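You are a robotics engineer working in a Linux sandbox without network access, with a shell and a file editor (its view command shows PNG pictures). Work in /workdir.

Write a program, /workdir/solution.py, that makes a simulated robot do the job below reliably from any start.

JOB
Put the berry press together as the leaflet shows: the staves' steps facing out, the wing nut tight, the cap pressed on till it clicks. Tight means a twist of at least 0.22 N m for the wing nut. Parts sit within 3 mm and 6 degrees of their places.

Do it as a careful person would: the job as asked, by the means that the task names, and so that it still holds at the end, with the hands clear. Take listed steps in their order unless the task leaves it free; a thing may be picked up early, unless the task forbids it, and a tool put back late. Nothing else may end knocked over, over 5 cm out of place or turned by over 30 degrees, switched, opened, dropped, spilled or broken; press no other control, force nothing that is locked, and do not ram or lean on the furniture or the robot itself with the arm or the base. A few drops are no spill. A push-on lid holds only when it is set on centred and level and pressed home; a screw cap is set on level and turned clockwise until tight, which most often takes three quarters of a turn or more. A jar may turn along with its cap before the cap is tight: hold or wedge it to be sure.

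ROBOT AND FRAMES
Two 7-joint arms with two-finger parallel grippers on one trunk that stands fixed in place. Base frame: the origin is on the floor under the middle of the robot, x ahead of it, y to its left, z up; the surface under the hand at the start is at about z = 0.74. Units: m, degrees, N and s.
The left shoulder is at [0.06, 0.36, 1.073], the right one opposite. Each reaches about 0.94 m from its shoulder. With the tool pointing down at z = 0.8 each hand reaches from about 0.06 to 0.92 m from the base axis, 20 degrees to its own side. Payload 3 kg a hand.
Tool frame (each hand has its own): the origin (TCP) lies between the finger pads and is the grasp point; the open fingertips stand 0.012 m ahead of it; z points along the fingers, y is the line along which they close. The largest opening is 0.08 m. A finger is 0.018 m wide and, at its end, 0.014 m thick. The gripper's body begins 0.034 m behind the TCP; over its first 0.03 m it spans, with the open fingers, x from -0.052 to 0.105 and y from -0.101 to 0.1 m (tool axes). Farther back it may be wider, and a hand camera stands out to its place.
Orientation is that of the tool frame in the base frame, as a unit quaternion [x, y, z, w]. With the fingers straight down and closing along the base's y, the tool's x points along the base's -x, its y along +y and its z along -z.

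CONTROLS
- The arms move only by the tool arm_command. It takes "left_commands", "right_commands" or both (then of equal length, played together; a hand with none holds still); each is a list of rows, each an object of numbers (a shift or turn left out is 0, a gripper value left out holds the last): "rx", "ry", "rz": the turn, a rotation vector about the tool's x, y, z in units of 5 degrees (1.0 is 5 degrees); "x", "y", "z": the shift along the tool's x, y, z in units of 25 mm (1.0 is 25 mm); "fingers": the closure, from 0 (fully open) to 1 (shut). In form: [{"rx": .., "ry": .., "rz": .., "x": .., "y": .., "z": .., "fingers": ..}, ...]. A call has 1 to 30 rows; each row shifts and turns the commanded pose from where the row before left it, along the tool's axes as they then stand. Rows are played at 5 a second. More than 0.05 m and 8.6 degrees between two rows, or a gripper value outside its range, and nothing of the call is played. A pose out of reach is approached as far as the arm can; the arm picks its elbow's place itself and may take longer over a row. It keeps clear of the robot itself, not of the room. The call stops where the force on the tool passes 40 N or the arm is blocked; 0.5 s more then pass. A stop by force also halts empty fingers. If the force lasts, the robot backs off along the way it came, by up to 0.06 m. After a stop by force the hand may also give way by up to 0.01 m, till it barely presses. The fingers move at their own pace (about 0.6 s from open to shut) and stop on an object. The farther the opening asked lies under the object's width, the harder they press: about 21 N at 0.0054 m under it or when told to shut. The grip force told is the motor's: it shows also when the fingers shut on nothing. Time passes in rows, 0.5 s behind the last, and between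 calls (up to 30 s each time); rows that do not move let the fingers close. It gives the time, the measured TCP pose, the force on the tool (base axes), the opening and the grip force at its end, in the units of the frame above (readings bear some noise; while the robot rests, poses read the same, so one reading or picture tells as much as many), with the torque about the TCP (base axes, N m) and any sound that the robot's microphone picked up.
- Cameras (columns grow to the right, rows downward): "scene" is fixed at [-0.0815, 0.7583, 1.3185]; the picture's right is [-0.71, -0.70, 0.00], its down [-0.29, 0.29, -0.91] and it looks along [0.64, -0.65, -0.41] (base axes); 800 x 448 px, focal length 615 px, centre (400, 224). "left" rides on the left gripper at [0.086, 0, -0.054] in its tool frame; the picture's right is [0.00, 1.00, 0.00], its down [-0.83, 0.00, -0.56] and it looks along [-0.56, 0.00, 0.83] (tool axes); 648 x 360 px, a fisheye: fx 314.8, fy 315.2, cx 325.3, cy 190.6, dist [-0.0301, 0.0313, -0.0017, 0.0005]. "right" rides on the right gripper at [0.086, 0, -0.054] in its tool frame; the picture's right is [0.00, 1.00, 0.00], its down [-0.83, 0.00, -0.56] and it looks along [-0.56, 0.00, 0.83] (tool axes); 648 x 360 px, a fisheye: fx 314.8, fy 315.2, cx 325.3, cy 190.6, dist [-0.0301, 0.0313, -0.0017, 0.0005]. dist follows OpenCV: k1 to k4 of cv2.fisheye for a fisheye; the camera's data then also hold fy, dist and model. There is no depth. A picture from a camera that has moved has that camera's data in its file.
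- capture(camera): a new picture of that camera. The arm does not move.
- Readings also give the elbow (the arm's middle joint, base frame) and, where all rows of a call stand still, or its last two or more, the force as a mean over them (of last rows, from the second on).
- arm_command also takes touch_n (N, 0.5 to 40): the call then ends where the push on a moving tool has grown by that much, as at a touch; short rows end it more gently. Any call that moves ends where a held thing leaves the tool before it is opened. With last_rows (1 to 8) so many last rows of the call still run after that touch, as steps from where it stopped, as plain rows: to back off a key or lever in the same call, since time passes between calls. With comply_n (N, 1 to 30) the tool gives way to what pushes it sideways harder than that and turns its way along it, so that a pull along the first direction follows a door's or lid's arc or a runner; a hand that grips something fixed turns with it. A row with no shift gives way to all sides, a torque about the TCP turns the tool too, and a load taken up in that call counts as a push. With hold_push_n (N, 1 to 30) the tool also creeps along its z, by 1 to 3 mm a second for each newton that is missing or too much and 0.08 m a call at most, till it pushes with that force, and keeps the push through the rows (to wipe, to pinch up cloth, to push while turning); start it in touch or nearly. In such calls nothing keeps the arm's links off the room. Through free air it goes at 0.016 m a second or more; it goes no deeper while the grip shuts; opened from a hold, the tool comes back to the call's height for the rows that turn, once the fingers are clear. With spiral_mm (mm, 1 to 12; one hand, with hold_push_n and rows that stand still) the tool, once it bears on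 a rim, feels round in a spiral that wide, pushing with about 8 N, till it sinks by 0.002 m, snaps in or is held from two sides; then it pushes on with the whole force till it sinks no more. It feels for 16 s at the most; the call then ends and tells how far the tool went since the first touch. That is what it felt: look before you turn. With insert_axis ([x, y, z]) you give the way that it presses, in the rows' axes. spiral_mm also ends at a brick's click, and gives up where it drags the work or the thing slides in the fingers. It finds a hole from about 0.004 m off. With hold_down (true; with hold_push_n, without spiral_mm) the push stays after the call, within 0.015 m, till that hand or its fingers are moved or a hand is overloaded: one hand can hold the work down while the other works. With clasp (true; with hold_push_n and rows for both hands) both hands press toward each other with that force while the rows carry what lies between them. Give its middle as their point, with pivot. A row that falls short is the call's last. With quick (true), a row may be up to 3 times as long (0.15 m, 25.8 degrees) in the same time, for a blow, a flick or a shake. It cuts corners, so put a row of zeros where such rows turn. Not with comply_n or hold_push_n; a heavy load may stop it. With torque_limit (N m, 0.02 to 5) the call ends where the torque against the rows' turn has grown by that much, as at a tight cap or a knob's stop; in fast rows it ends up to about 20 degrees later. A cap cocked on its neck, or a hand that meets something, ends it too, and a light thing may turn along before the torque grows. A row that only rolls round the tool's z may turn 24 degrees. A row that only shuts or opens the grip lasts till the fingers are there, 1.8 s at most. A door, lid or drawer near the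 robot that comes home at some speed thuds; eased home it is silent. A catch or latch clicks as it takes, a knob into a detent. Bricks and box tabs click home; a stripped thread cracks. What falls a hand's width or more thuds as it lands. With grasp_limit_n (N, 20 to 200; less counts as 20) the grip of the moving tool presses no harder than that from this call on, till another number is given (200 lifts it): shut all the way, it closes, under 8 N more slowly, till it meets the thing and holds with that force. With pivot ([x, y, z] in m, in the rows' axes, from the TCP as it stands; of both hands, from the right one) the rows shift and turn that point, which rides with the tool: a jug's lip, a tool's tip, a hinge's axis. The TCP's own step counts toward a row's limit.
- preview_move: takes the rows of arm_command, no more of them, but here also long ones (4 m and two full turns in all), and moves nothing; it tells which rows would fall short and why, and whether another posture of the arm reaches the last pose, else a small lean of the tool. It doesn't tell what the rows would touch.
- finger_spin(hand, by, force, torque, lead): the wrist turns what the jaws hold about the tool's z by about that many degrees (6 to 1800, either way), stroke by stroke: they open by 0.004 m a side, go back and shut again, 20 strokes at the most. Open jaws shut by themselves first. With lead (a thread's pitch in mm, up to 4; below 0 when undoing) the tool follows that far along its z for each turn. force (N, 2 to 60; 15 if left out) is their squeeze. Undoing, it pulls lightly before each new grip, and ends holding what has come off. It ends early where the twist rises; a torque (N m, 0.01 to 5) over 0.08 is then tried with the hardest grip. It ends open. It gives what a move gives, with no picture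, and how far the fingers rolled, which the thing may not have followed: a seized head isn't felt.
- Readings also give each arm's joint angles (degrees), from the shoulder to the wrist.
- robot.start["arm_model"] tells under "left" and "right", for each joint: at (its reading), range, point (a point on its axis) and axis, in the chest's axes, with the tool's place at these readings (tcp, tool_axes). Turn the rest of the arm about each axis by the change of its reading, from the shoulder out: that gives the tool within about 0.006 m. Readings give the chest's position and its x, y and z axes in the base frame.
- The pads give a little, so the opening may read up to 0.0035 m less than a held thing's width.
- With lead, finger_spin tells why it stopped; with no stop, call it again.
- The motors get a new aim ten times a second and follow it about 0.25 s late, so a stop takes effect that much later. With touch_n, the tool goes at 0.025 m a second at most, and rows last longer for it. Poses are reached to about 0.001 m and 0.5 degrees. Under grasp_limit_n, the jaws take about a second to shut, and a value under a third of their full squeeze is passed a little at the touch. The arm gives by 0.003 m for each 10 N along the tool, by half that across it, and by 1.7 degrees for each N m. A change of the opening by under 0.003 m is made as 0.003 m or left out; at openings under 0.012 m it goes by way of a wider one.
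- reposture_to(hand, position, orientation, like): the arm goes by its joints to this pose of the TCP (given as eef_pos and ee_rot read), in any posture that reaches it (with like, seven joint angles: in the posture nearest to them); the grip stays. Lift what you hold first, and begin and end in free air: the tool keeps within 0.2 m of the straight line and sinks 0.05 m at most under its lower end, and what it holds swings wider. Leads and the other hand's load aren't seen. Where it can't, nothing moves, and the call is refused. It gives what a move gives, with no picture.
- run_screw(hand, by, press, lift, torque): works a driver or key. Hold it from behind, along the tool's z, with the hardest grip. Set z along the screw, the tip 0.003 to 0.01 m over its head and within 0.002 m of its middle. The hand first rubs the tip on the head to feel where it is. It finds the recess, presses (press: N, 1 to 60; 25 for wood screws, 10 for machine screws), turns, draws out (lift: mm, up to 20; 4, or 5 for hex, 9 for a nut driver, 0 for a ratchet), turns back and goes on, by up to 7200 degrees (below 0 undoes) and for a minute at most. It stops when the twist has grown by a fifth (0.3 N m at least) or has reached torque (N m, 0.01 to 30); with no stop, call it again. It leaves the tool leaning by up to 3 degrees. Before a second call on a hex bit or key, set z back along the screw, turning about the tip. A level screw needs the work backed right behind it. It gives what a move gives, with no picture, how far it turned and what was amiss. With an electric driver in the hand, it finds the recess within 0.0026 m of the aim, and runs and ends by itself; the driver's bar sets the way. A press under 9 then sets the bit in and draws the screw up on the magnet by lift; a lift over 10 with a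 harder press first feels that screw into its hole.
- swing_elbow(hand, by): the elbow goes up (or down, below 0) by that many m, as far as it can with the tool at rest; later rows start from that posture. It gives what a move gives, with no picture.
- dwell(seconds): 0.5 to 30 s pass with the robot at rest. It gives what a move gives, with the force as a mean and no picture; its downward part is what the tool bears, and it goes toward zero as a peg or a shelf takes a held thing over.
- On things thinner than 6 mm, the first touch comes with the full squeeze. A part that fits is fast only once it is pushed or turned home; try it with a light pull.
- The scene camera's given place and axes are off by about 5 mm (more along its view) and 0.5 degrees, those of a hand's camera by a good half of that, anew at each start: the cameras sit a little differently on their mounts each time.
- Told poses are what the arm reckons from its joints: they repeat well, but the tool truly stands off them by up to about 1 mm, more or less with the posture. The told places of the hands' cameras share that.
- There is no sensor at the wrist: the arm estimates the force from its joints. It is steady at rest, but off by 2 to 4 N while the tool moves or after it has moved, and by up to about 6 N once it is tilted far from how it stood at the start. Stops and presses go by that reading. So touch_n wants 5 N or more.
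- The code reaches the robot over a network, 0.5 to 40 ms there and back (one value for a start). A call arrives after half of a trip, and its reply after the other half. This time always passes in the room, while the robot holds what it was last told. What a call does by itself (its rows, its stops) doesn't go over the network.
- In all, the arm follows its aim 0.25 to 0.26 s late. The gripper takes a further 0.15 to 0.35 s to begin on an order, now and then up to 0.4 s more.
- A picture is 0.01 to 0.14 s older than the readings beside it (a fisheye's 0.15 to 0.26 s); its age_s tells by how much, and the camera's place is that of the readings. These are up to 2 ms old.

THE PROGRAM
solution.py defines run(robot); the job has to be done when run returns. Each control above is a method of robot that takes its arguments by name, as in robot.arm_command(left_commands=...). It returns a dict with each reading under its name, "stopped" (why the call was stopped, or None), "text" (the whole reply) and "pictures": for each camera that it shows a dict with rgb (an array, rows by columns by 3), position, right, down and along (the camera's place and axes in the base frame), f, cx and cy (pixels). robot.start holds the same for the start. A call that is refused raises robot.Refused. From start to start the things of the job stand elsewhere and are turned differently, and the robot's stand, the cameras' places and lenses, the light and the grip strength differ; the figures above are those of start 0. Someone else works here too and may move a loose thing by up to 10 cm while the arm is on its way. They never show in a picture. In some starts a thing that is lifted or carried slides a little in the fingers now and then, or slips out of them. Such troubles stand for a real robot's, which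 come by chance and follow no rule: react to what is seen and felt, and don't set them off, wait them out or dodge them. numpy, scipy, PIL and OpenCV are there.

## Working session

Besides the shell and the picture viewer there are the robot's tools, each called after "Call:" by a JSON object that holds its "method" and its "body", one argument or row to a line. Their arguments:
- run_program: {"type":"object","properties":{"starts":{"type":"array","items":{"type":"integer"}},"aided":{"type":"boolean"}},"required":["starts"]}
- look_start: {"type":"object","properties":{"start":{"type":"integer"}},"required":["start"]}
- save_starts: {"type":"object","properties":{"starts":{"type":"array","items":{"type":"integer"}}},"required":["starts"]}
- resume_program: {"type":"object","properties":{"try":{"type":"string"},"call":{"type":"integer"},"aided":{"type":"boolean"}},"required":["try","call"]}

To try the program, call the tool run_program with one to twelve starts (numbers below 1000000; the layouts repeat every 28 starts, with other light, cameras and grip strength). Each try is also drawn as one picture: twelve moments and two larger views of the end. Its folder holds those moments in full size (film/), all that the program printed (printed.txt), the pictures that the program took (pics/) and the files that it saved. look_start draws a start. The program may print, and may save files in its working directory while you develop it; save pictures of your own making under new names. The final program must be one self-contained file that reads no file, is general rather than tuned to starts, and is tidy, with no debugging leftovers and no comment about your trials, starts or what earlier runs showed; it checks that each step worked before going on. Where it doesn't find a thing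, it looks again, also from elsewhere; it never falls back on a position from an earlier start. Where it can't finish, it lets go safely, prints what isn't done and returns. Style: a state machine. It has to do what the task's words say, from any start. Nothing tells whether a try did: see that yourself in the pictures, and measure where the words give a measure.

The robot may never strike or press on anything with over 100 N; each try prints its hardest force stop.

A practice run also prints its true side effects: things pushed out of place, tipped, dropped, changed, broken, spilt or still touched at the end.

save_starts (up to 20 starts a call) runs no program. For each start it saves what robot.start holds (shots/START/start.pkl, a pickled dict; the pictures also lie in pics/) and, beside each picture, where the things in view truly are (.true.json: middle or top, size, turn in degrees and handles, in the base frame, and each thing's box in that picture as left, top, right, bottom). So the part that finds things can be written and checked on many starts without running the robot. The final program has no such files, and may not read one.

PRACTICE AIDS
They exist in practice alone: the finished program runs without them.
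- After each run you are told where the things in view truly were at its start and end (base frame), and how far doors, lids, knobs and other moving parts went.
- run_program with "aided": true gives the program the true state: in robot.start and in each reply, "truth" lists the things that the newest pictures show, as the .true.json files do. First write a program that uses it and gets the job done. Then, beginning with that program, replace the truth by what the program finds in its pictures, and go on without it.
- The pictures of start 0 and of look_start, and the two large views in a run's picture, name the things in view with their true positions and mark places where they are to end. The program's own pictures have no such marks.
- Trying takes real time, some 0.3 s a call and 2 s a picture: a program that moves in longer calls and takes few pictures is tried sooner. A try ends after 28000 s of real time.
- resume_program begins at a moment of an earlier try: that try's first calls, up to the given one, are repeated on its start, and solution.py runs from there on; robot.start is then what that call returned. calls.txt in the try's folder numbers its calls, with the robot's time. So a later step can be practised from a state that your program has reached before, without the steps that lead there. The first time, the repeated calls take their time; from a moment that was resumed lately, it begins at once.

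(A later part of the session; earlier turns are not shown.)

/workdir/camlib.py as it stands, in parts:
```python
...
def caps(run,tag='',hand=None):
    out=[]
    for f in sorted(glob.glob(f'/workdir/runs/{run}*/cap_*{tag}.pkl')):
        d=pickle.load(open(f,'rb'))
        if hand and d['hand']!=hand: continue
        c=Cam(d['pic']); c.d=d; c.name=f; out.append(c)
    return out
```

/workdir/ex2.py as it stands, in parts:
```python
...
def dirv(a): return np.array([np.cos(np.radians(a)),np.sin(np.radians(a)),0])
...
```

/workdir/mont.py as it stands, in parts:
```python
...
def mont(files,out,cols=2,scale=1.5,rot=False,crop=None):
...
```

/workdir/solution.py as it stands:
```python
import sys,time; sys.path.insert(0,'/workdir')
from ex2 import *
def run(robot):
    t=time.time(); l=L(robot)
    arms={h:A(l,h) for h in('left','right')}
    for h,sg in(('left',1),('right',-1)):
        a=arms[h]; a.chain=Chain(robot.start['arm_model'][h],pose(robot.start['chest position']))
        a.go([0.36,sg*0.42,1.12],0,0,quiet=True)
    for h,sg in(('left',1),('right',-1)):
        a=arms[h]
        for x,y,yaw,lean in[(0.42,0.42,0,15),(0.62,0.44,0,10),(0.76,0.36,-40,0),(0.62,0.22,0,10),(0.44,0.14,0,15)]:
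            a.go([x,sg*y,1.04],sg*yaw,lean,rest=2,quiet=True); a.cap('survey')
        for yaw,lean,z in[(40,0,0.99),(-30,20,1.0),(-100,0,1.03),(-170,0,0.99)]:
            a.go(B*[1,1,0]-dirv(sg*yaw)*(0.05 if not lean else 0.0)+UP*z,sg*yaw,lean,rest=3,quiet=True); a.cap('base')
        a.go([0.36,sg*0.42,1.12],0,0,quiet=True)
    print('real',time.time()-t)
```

Call:
{"method": "run_program", "body": {
  "starts": [28,29],
  "aided": true
}}

```text
start 28: the program ran to its end; ended at 44 s after 33 calls; force stops 0; side effects: none; picture: runs/021_start28/film.png
truly, at the start (base frame, m): socket ring middle [0.56, -0.305, 0.752], turned -166.0 degrees; oak stave middle [0.667, 0.504, 0.787], turned -9.0 degrees; oak stave middle [0.522, 0.37, 0.787], turned 137.0 degrees; oak stave middle [0.607, 0.316, 0.787], turned -87.0 degrees; oak stave middle [0.44, 0.362, 0.787], turned 178.0 degrees; oak stave middle [0.762, 0.141, 0.787], turned 115.0 degrees; oak stave middle [0.82, 0.226, 0.787], turned -51.0 degrees; oak stave middle [0.558, 0.087, 0.787], turned -135.0 degrees; oak stave middle [0.833, 0.298, 0.787], turned 135.0 degrees; top hoop middle [0.756, -0.132, 0.749], turned -64.0 degrees; pressing plate middle [0.616, 0.23, 0.766], turned -90.0 degrees; spacer block middle [0.483, 0.221, 0.752], turned -73.0 degrees; spacer block middle [0.621, 0.408, 0.752], turned 150.0 degrees; thrust washer middle [0.772, -0.328, 0.744], turned -21.0 degrees; wing nut middle [0.826, -0.42, 0.75], turned -157.0 degrees; spindle cap middle [0.53, -0.018, 0.749], turned -145.0 degrees
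truly, at the end (base frame, m): socket ring middle [0.56, -0.305, 0.752], turned -166.0 degrees; oak stave middle [0.667, 0.504, 0.787], turned -9.0 degrees; oak stave middle [0.522, 0.37, 0.787], turned 137.0 degrees; oak stave middle [0.607, 0.316, 0.787], turned -87.0 degrees; oak stave middle [0.44, 0.362, 0.787], turned 178.0 degrees; oak stave middle [0.762, 0.141, 0.787], turned 115.0 degrees; oak stave middle [0.82, 0.226, 0.787], turned -51.0 degrees; oak stave middle [0.558, 0.087, 0.787], turned -135.0 degrees; oak stave middle [0.833, 0.298, 0.787], turned 135.0 degrees; top hoop middle [0.756, -0.132, 0.749], turned -64.0 degrees; pressing plate middle [0.616, 0.23, 0.766], turned -90.0 degrees; spacer block middle [0.483, 0.221, 0.752], turned -73.0 degrees; spacer block middle [0.621, 0.408, 0.752], turned 150.0 degrees; thrust washer middle [0.772, -0.328, 0.744], turned -21.0 degrees; wing nut middle [0.826, -0.42, 0.75], turned -157.0 degrees; spindle cap middle [0.53, -0.018, 0.749], turned -145.0 degrees
INFEASIBLE 113.0084978710103 0.03973075666274651

start 29: the program ran to its end; ended at 45 s after 33 calls; force stops 0; side effects: none; picture: runs/021_start29/film.png
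truly, at the start (base frame, m): socket ring middle [0.452, 0.011, 0.752], turned -157.0 degrees; oak stave middle [0.865, 0.441, 0.787], turned -163.0 degrees; oak stave middle [0.565, 0.192, 0.787], turned 115.0 degrees; oak stave middle [0.725, 0.21, 0.787], turned -28.0 degrees; oak stave middle [0.78, 0.194, 0.787], turned 120.0 degrees; oak stave middle [0.649, 0.342, 0.787], turned -88.0 degrees; oak stave middle [0.587, 0.299, 0.787], turned -108.0 degrees; oak stave middle [0.586, 0.465, 0.787], turned 58.0 degrees; oak stave middle [0.823, 0.12, 0.787], turned 115.0 degrees; top hoop middle [0.733, -0.16, 0.749], turned 158.0 degrees; pressing plate middle [0.426, 0.319, 0.766], turned 80.0 degrees; spacer block middle [0.516, 0.448, 0.752], turned 26.0 degrees; spacer block middle [0.716, 0.521, 0.752], turned 16.0 degrees; thrust washer middle [0.757, -0.354, 0.744], turned 32.0 degrees; wing nut middle [0.82, 0.011, 0.75], turned 17.0 degrees; spindle cap middle [0.6, -0.372, 0.749], turned 98.0 degrees
truly, at the end (base frame, m): socket ring middle [0.452, 0.011, 0.752], turned -157.0 degrees; oak stave middle [0.865, 0.441, 0.787], turned -163.0 degrees; oak stave middle [0.565, 0.192, 0.787], turned 115.0 degrees; oak stave middle [0.725, 0.21, 0.787], turned -28.0 degrees; oak stave middle [0.78, 0.194, 0.787], turned 120.0 degrees; oak stave middle [0.649, 0.342, 0.787], turned -88.0 degrees; oak stave middle [0.587, 0.299, 0.787], turned -108.0 degrees; oak stave middle [0.586, 0.465, 0.787], turned 58.0 degrees; oak stave middle [0.823, 0.12, 0.787], turned 115.0 degrees; top hoop middle [0.733, -0.16, 0.749], turned 158.0 degrees; pressing plate middle [0.426, 0.319, 0.766], turned 80.0 degrees; spacer block middle [0.516, 0.448, 0.752], turned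 26.0 degrees; spacer block middle [0.716, 0.521, 0.752], turned 16.0 degrees; thrust washer middle [0.757, -0.354, 0.744], turned 32.0 degrees; wing nut middle [0.82, 0.011, 0.75], turned 17.0 degrees; spindle cap middle [0.6, -0.372, 0.749], turned 98.0 degrees
INFEASIBLE 112.53100606116087 0.034040308008632045
```

```bash
cd /workdir; python - <<'E'
from camlib import *; from mont import mont
C=caps('022'); mont([c.rgb for c in C],'pics/a.png',3,0.9)
E
```

```text
Traceback (most recent call last):
  File "<stdin>", line 2, in <module>
  File "/workdir/mont.py", line 8, in mont
    w=max(m.width for m in ims);h=max(m.height for m in ims)
ValueError: max() iterable argument is empty
```

View /workdir/pics/a.png

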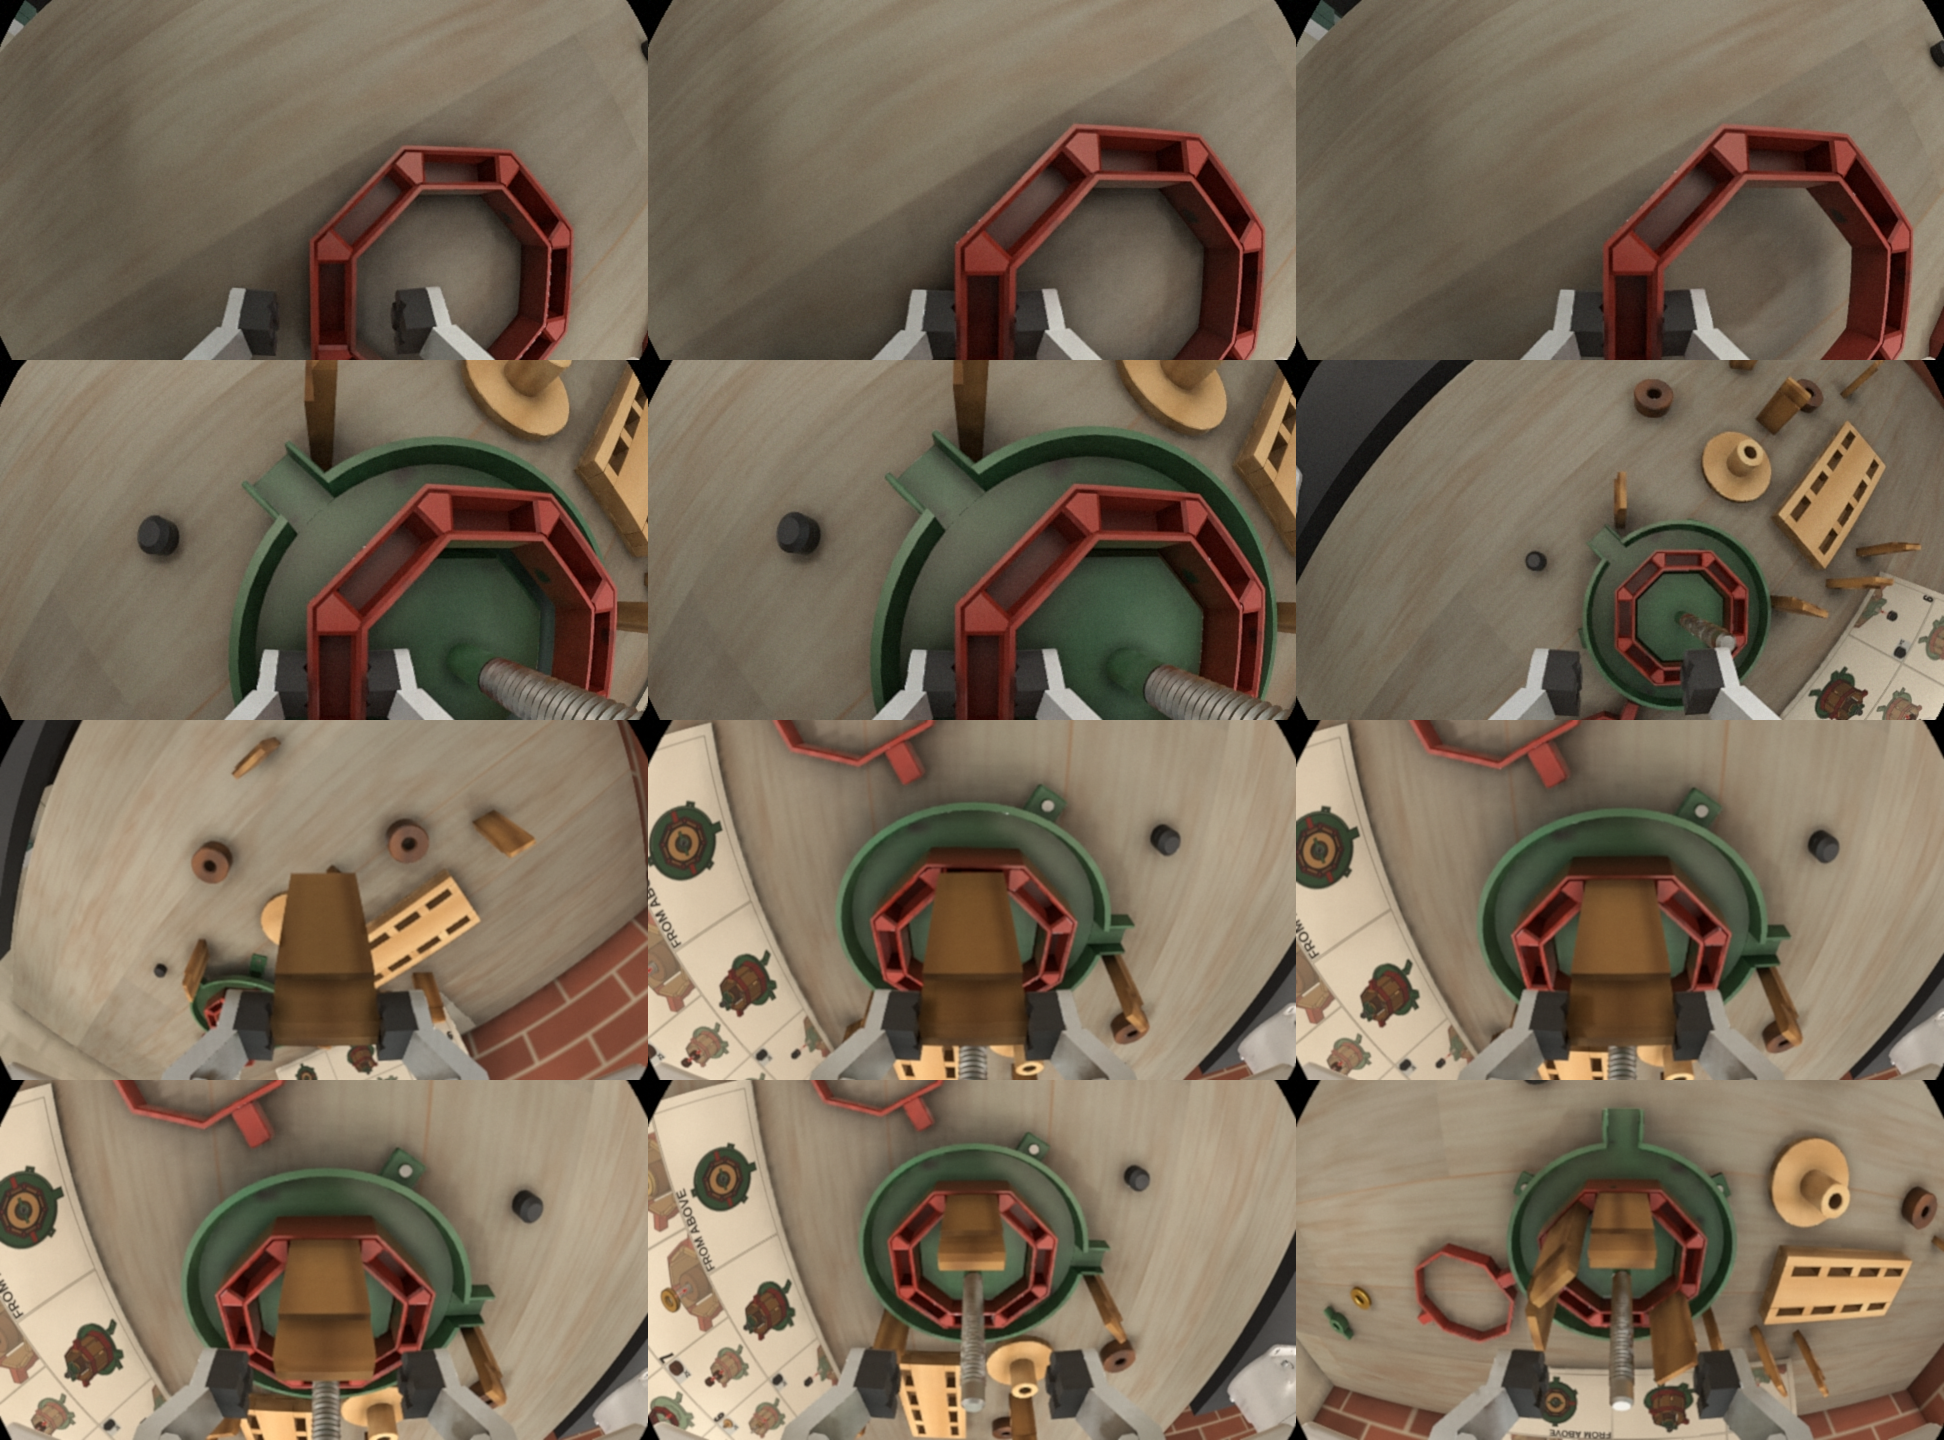

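```bash
cd /workdir; python - <<'E'
from camlib import *; from mont import mont
C=caps('021_start29'); mont([c.rgb for c in C],'pics/a.png',3,0.9)
E
```

```text
(no output)
```

View /workdir/pics/a.png

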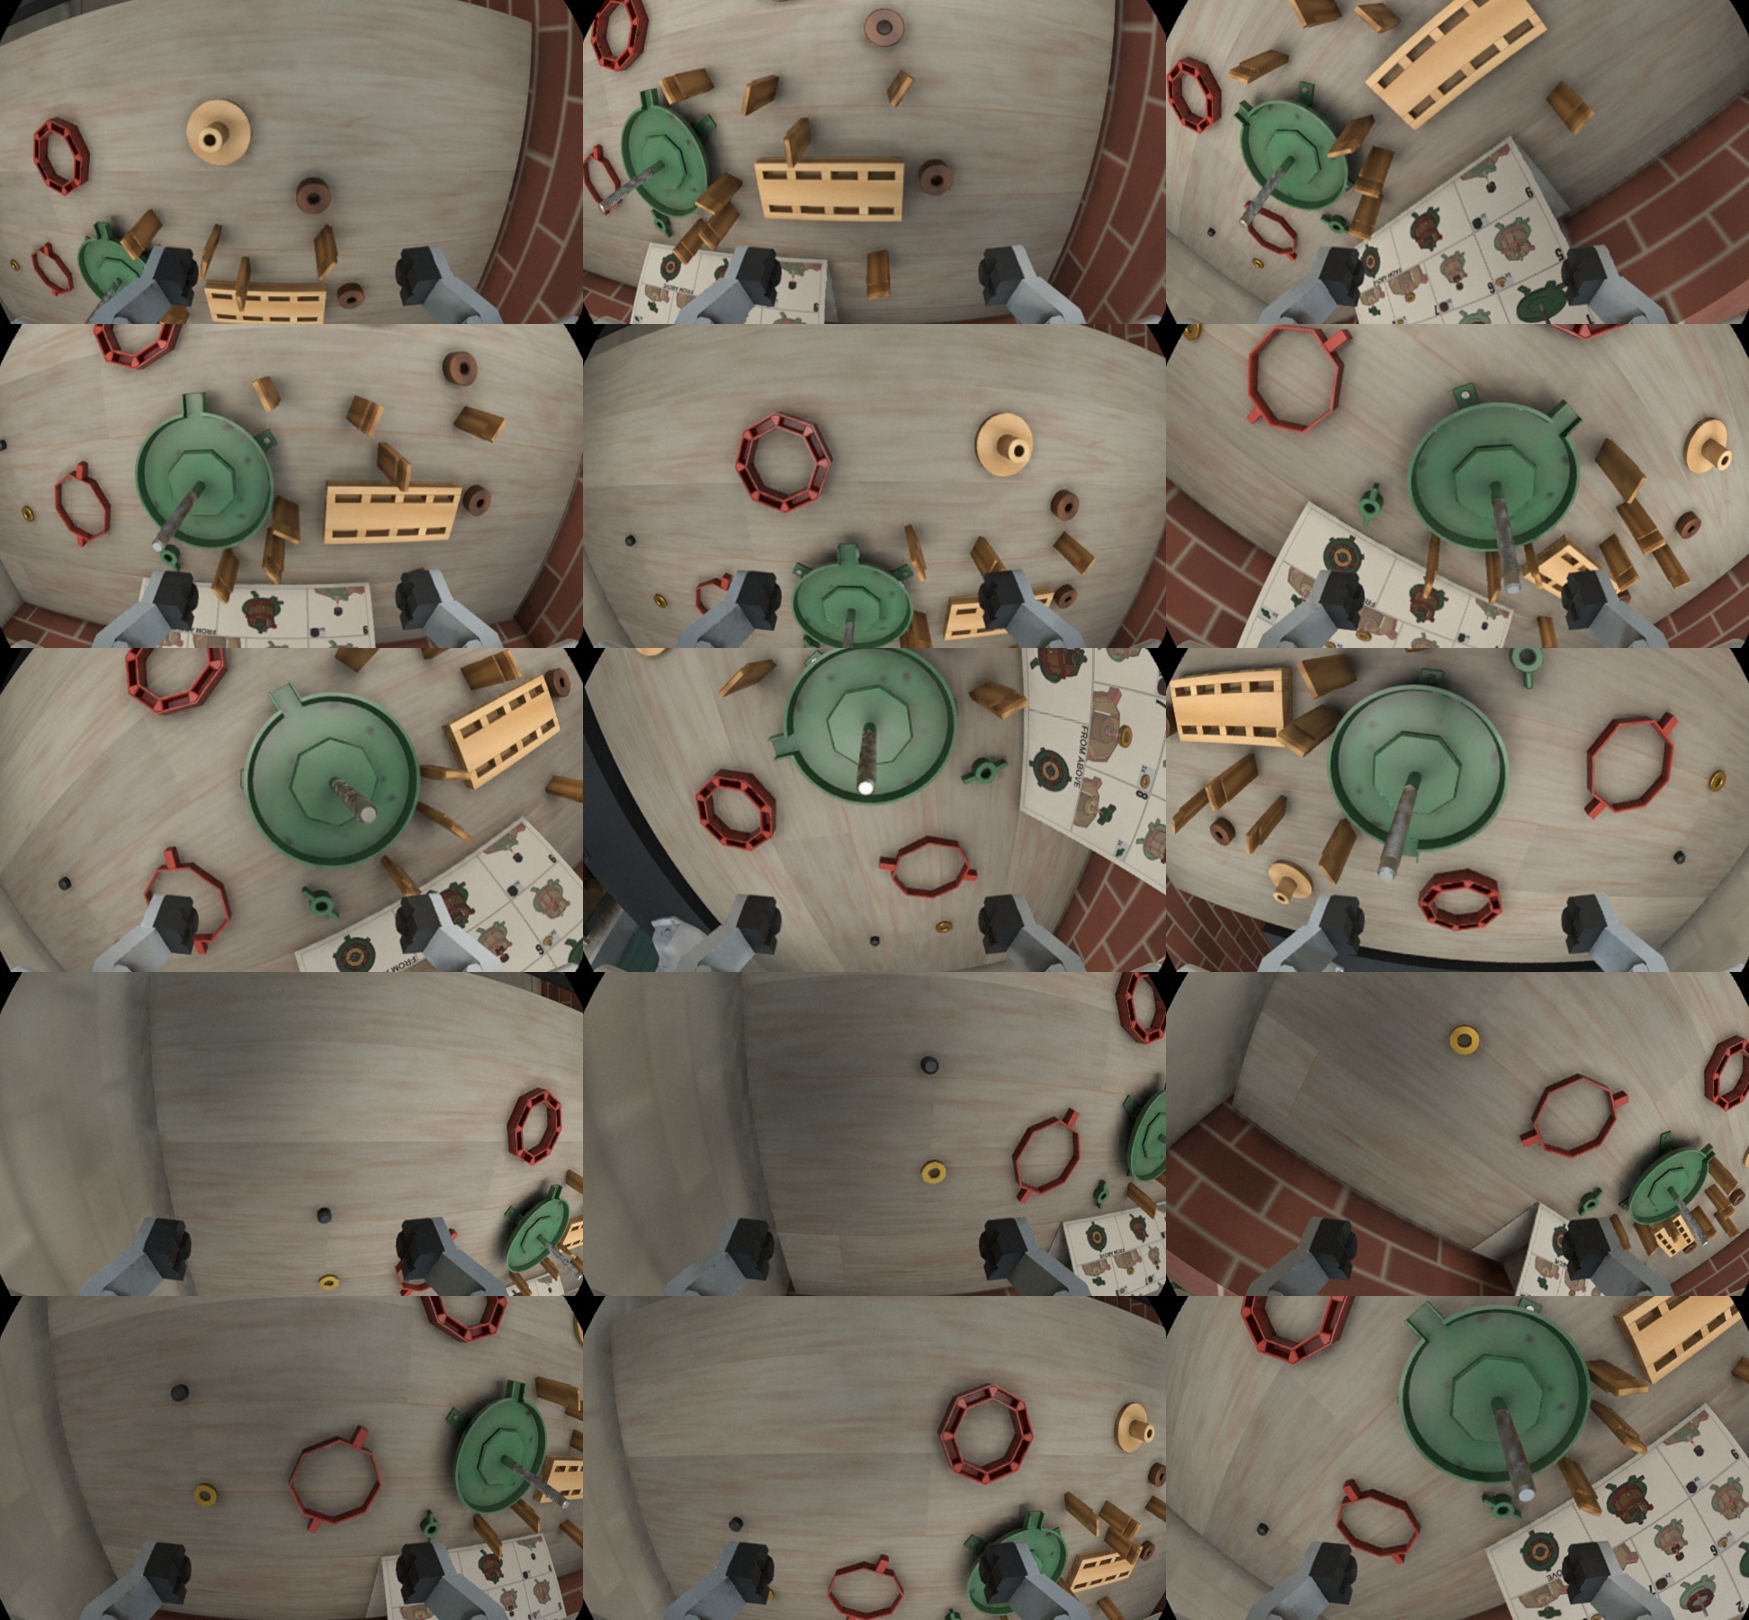

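```bash
cd /workdir; python - <<'E'
s=open('solution.py').read()
s=s.replace("[(0.42,0.42,0,15),(0.62,0.44,0,10),(0.76,0.36,-40,0),(0.62,0.22,0,10),(0.44,0.14,0,15)]","[(0.50,0.44,0,10),(0.72,0.48,0,0),(0.82,0.32,0,-10),(0.68,0.18,0,0),(0.50,0.16,0,10)]")
s=s.replace("[(40,0,0.99),(-30,20,1.0),(-100,0,1.03),(-170,0,0.99)]","[(40,0,0.99),(-30,-15,1.0),(-100,0,1.02),(-170,0,0.99)]").replace("B*[1,1,0]-dirv(sg*yaw)*(0.05 if not lean else 0.0)","np.array([0.67,0.03,0])-dirv(sg*yaw)*(0.05 if not lean else 0.12)")
open('solution.py','w').write(s)
E
```

```text
(no output)
```

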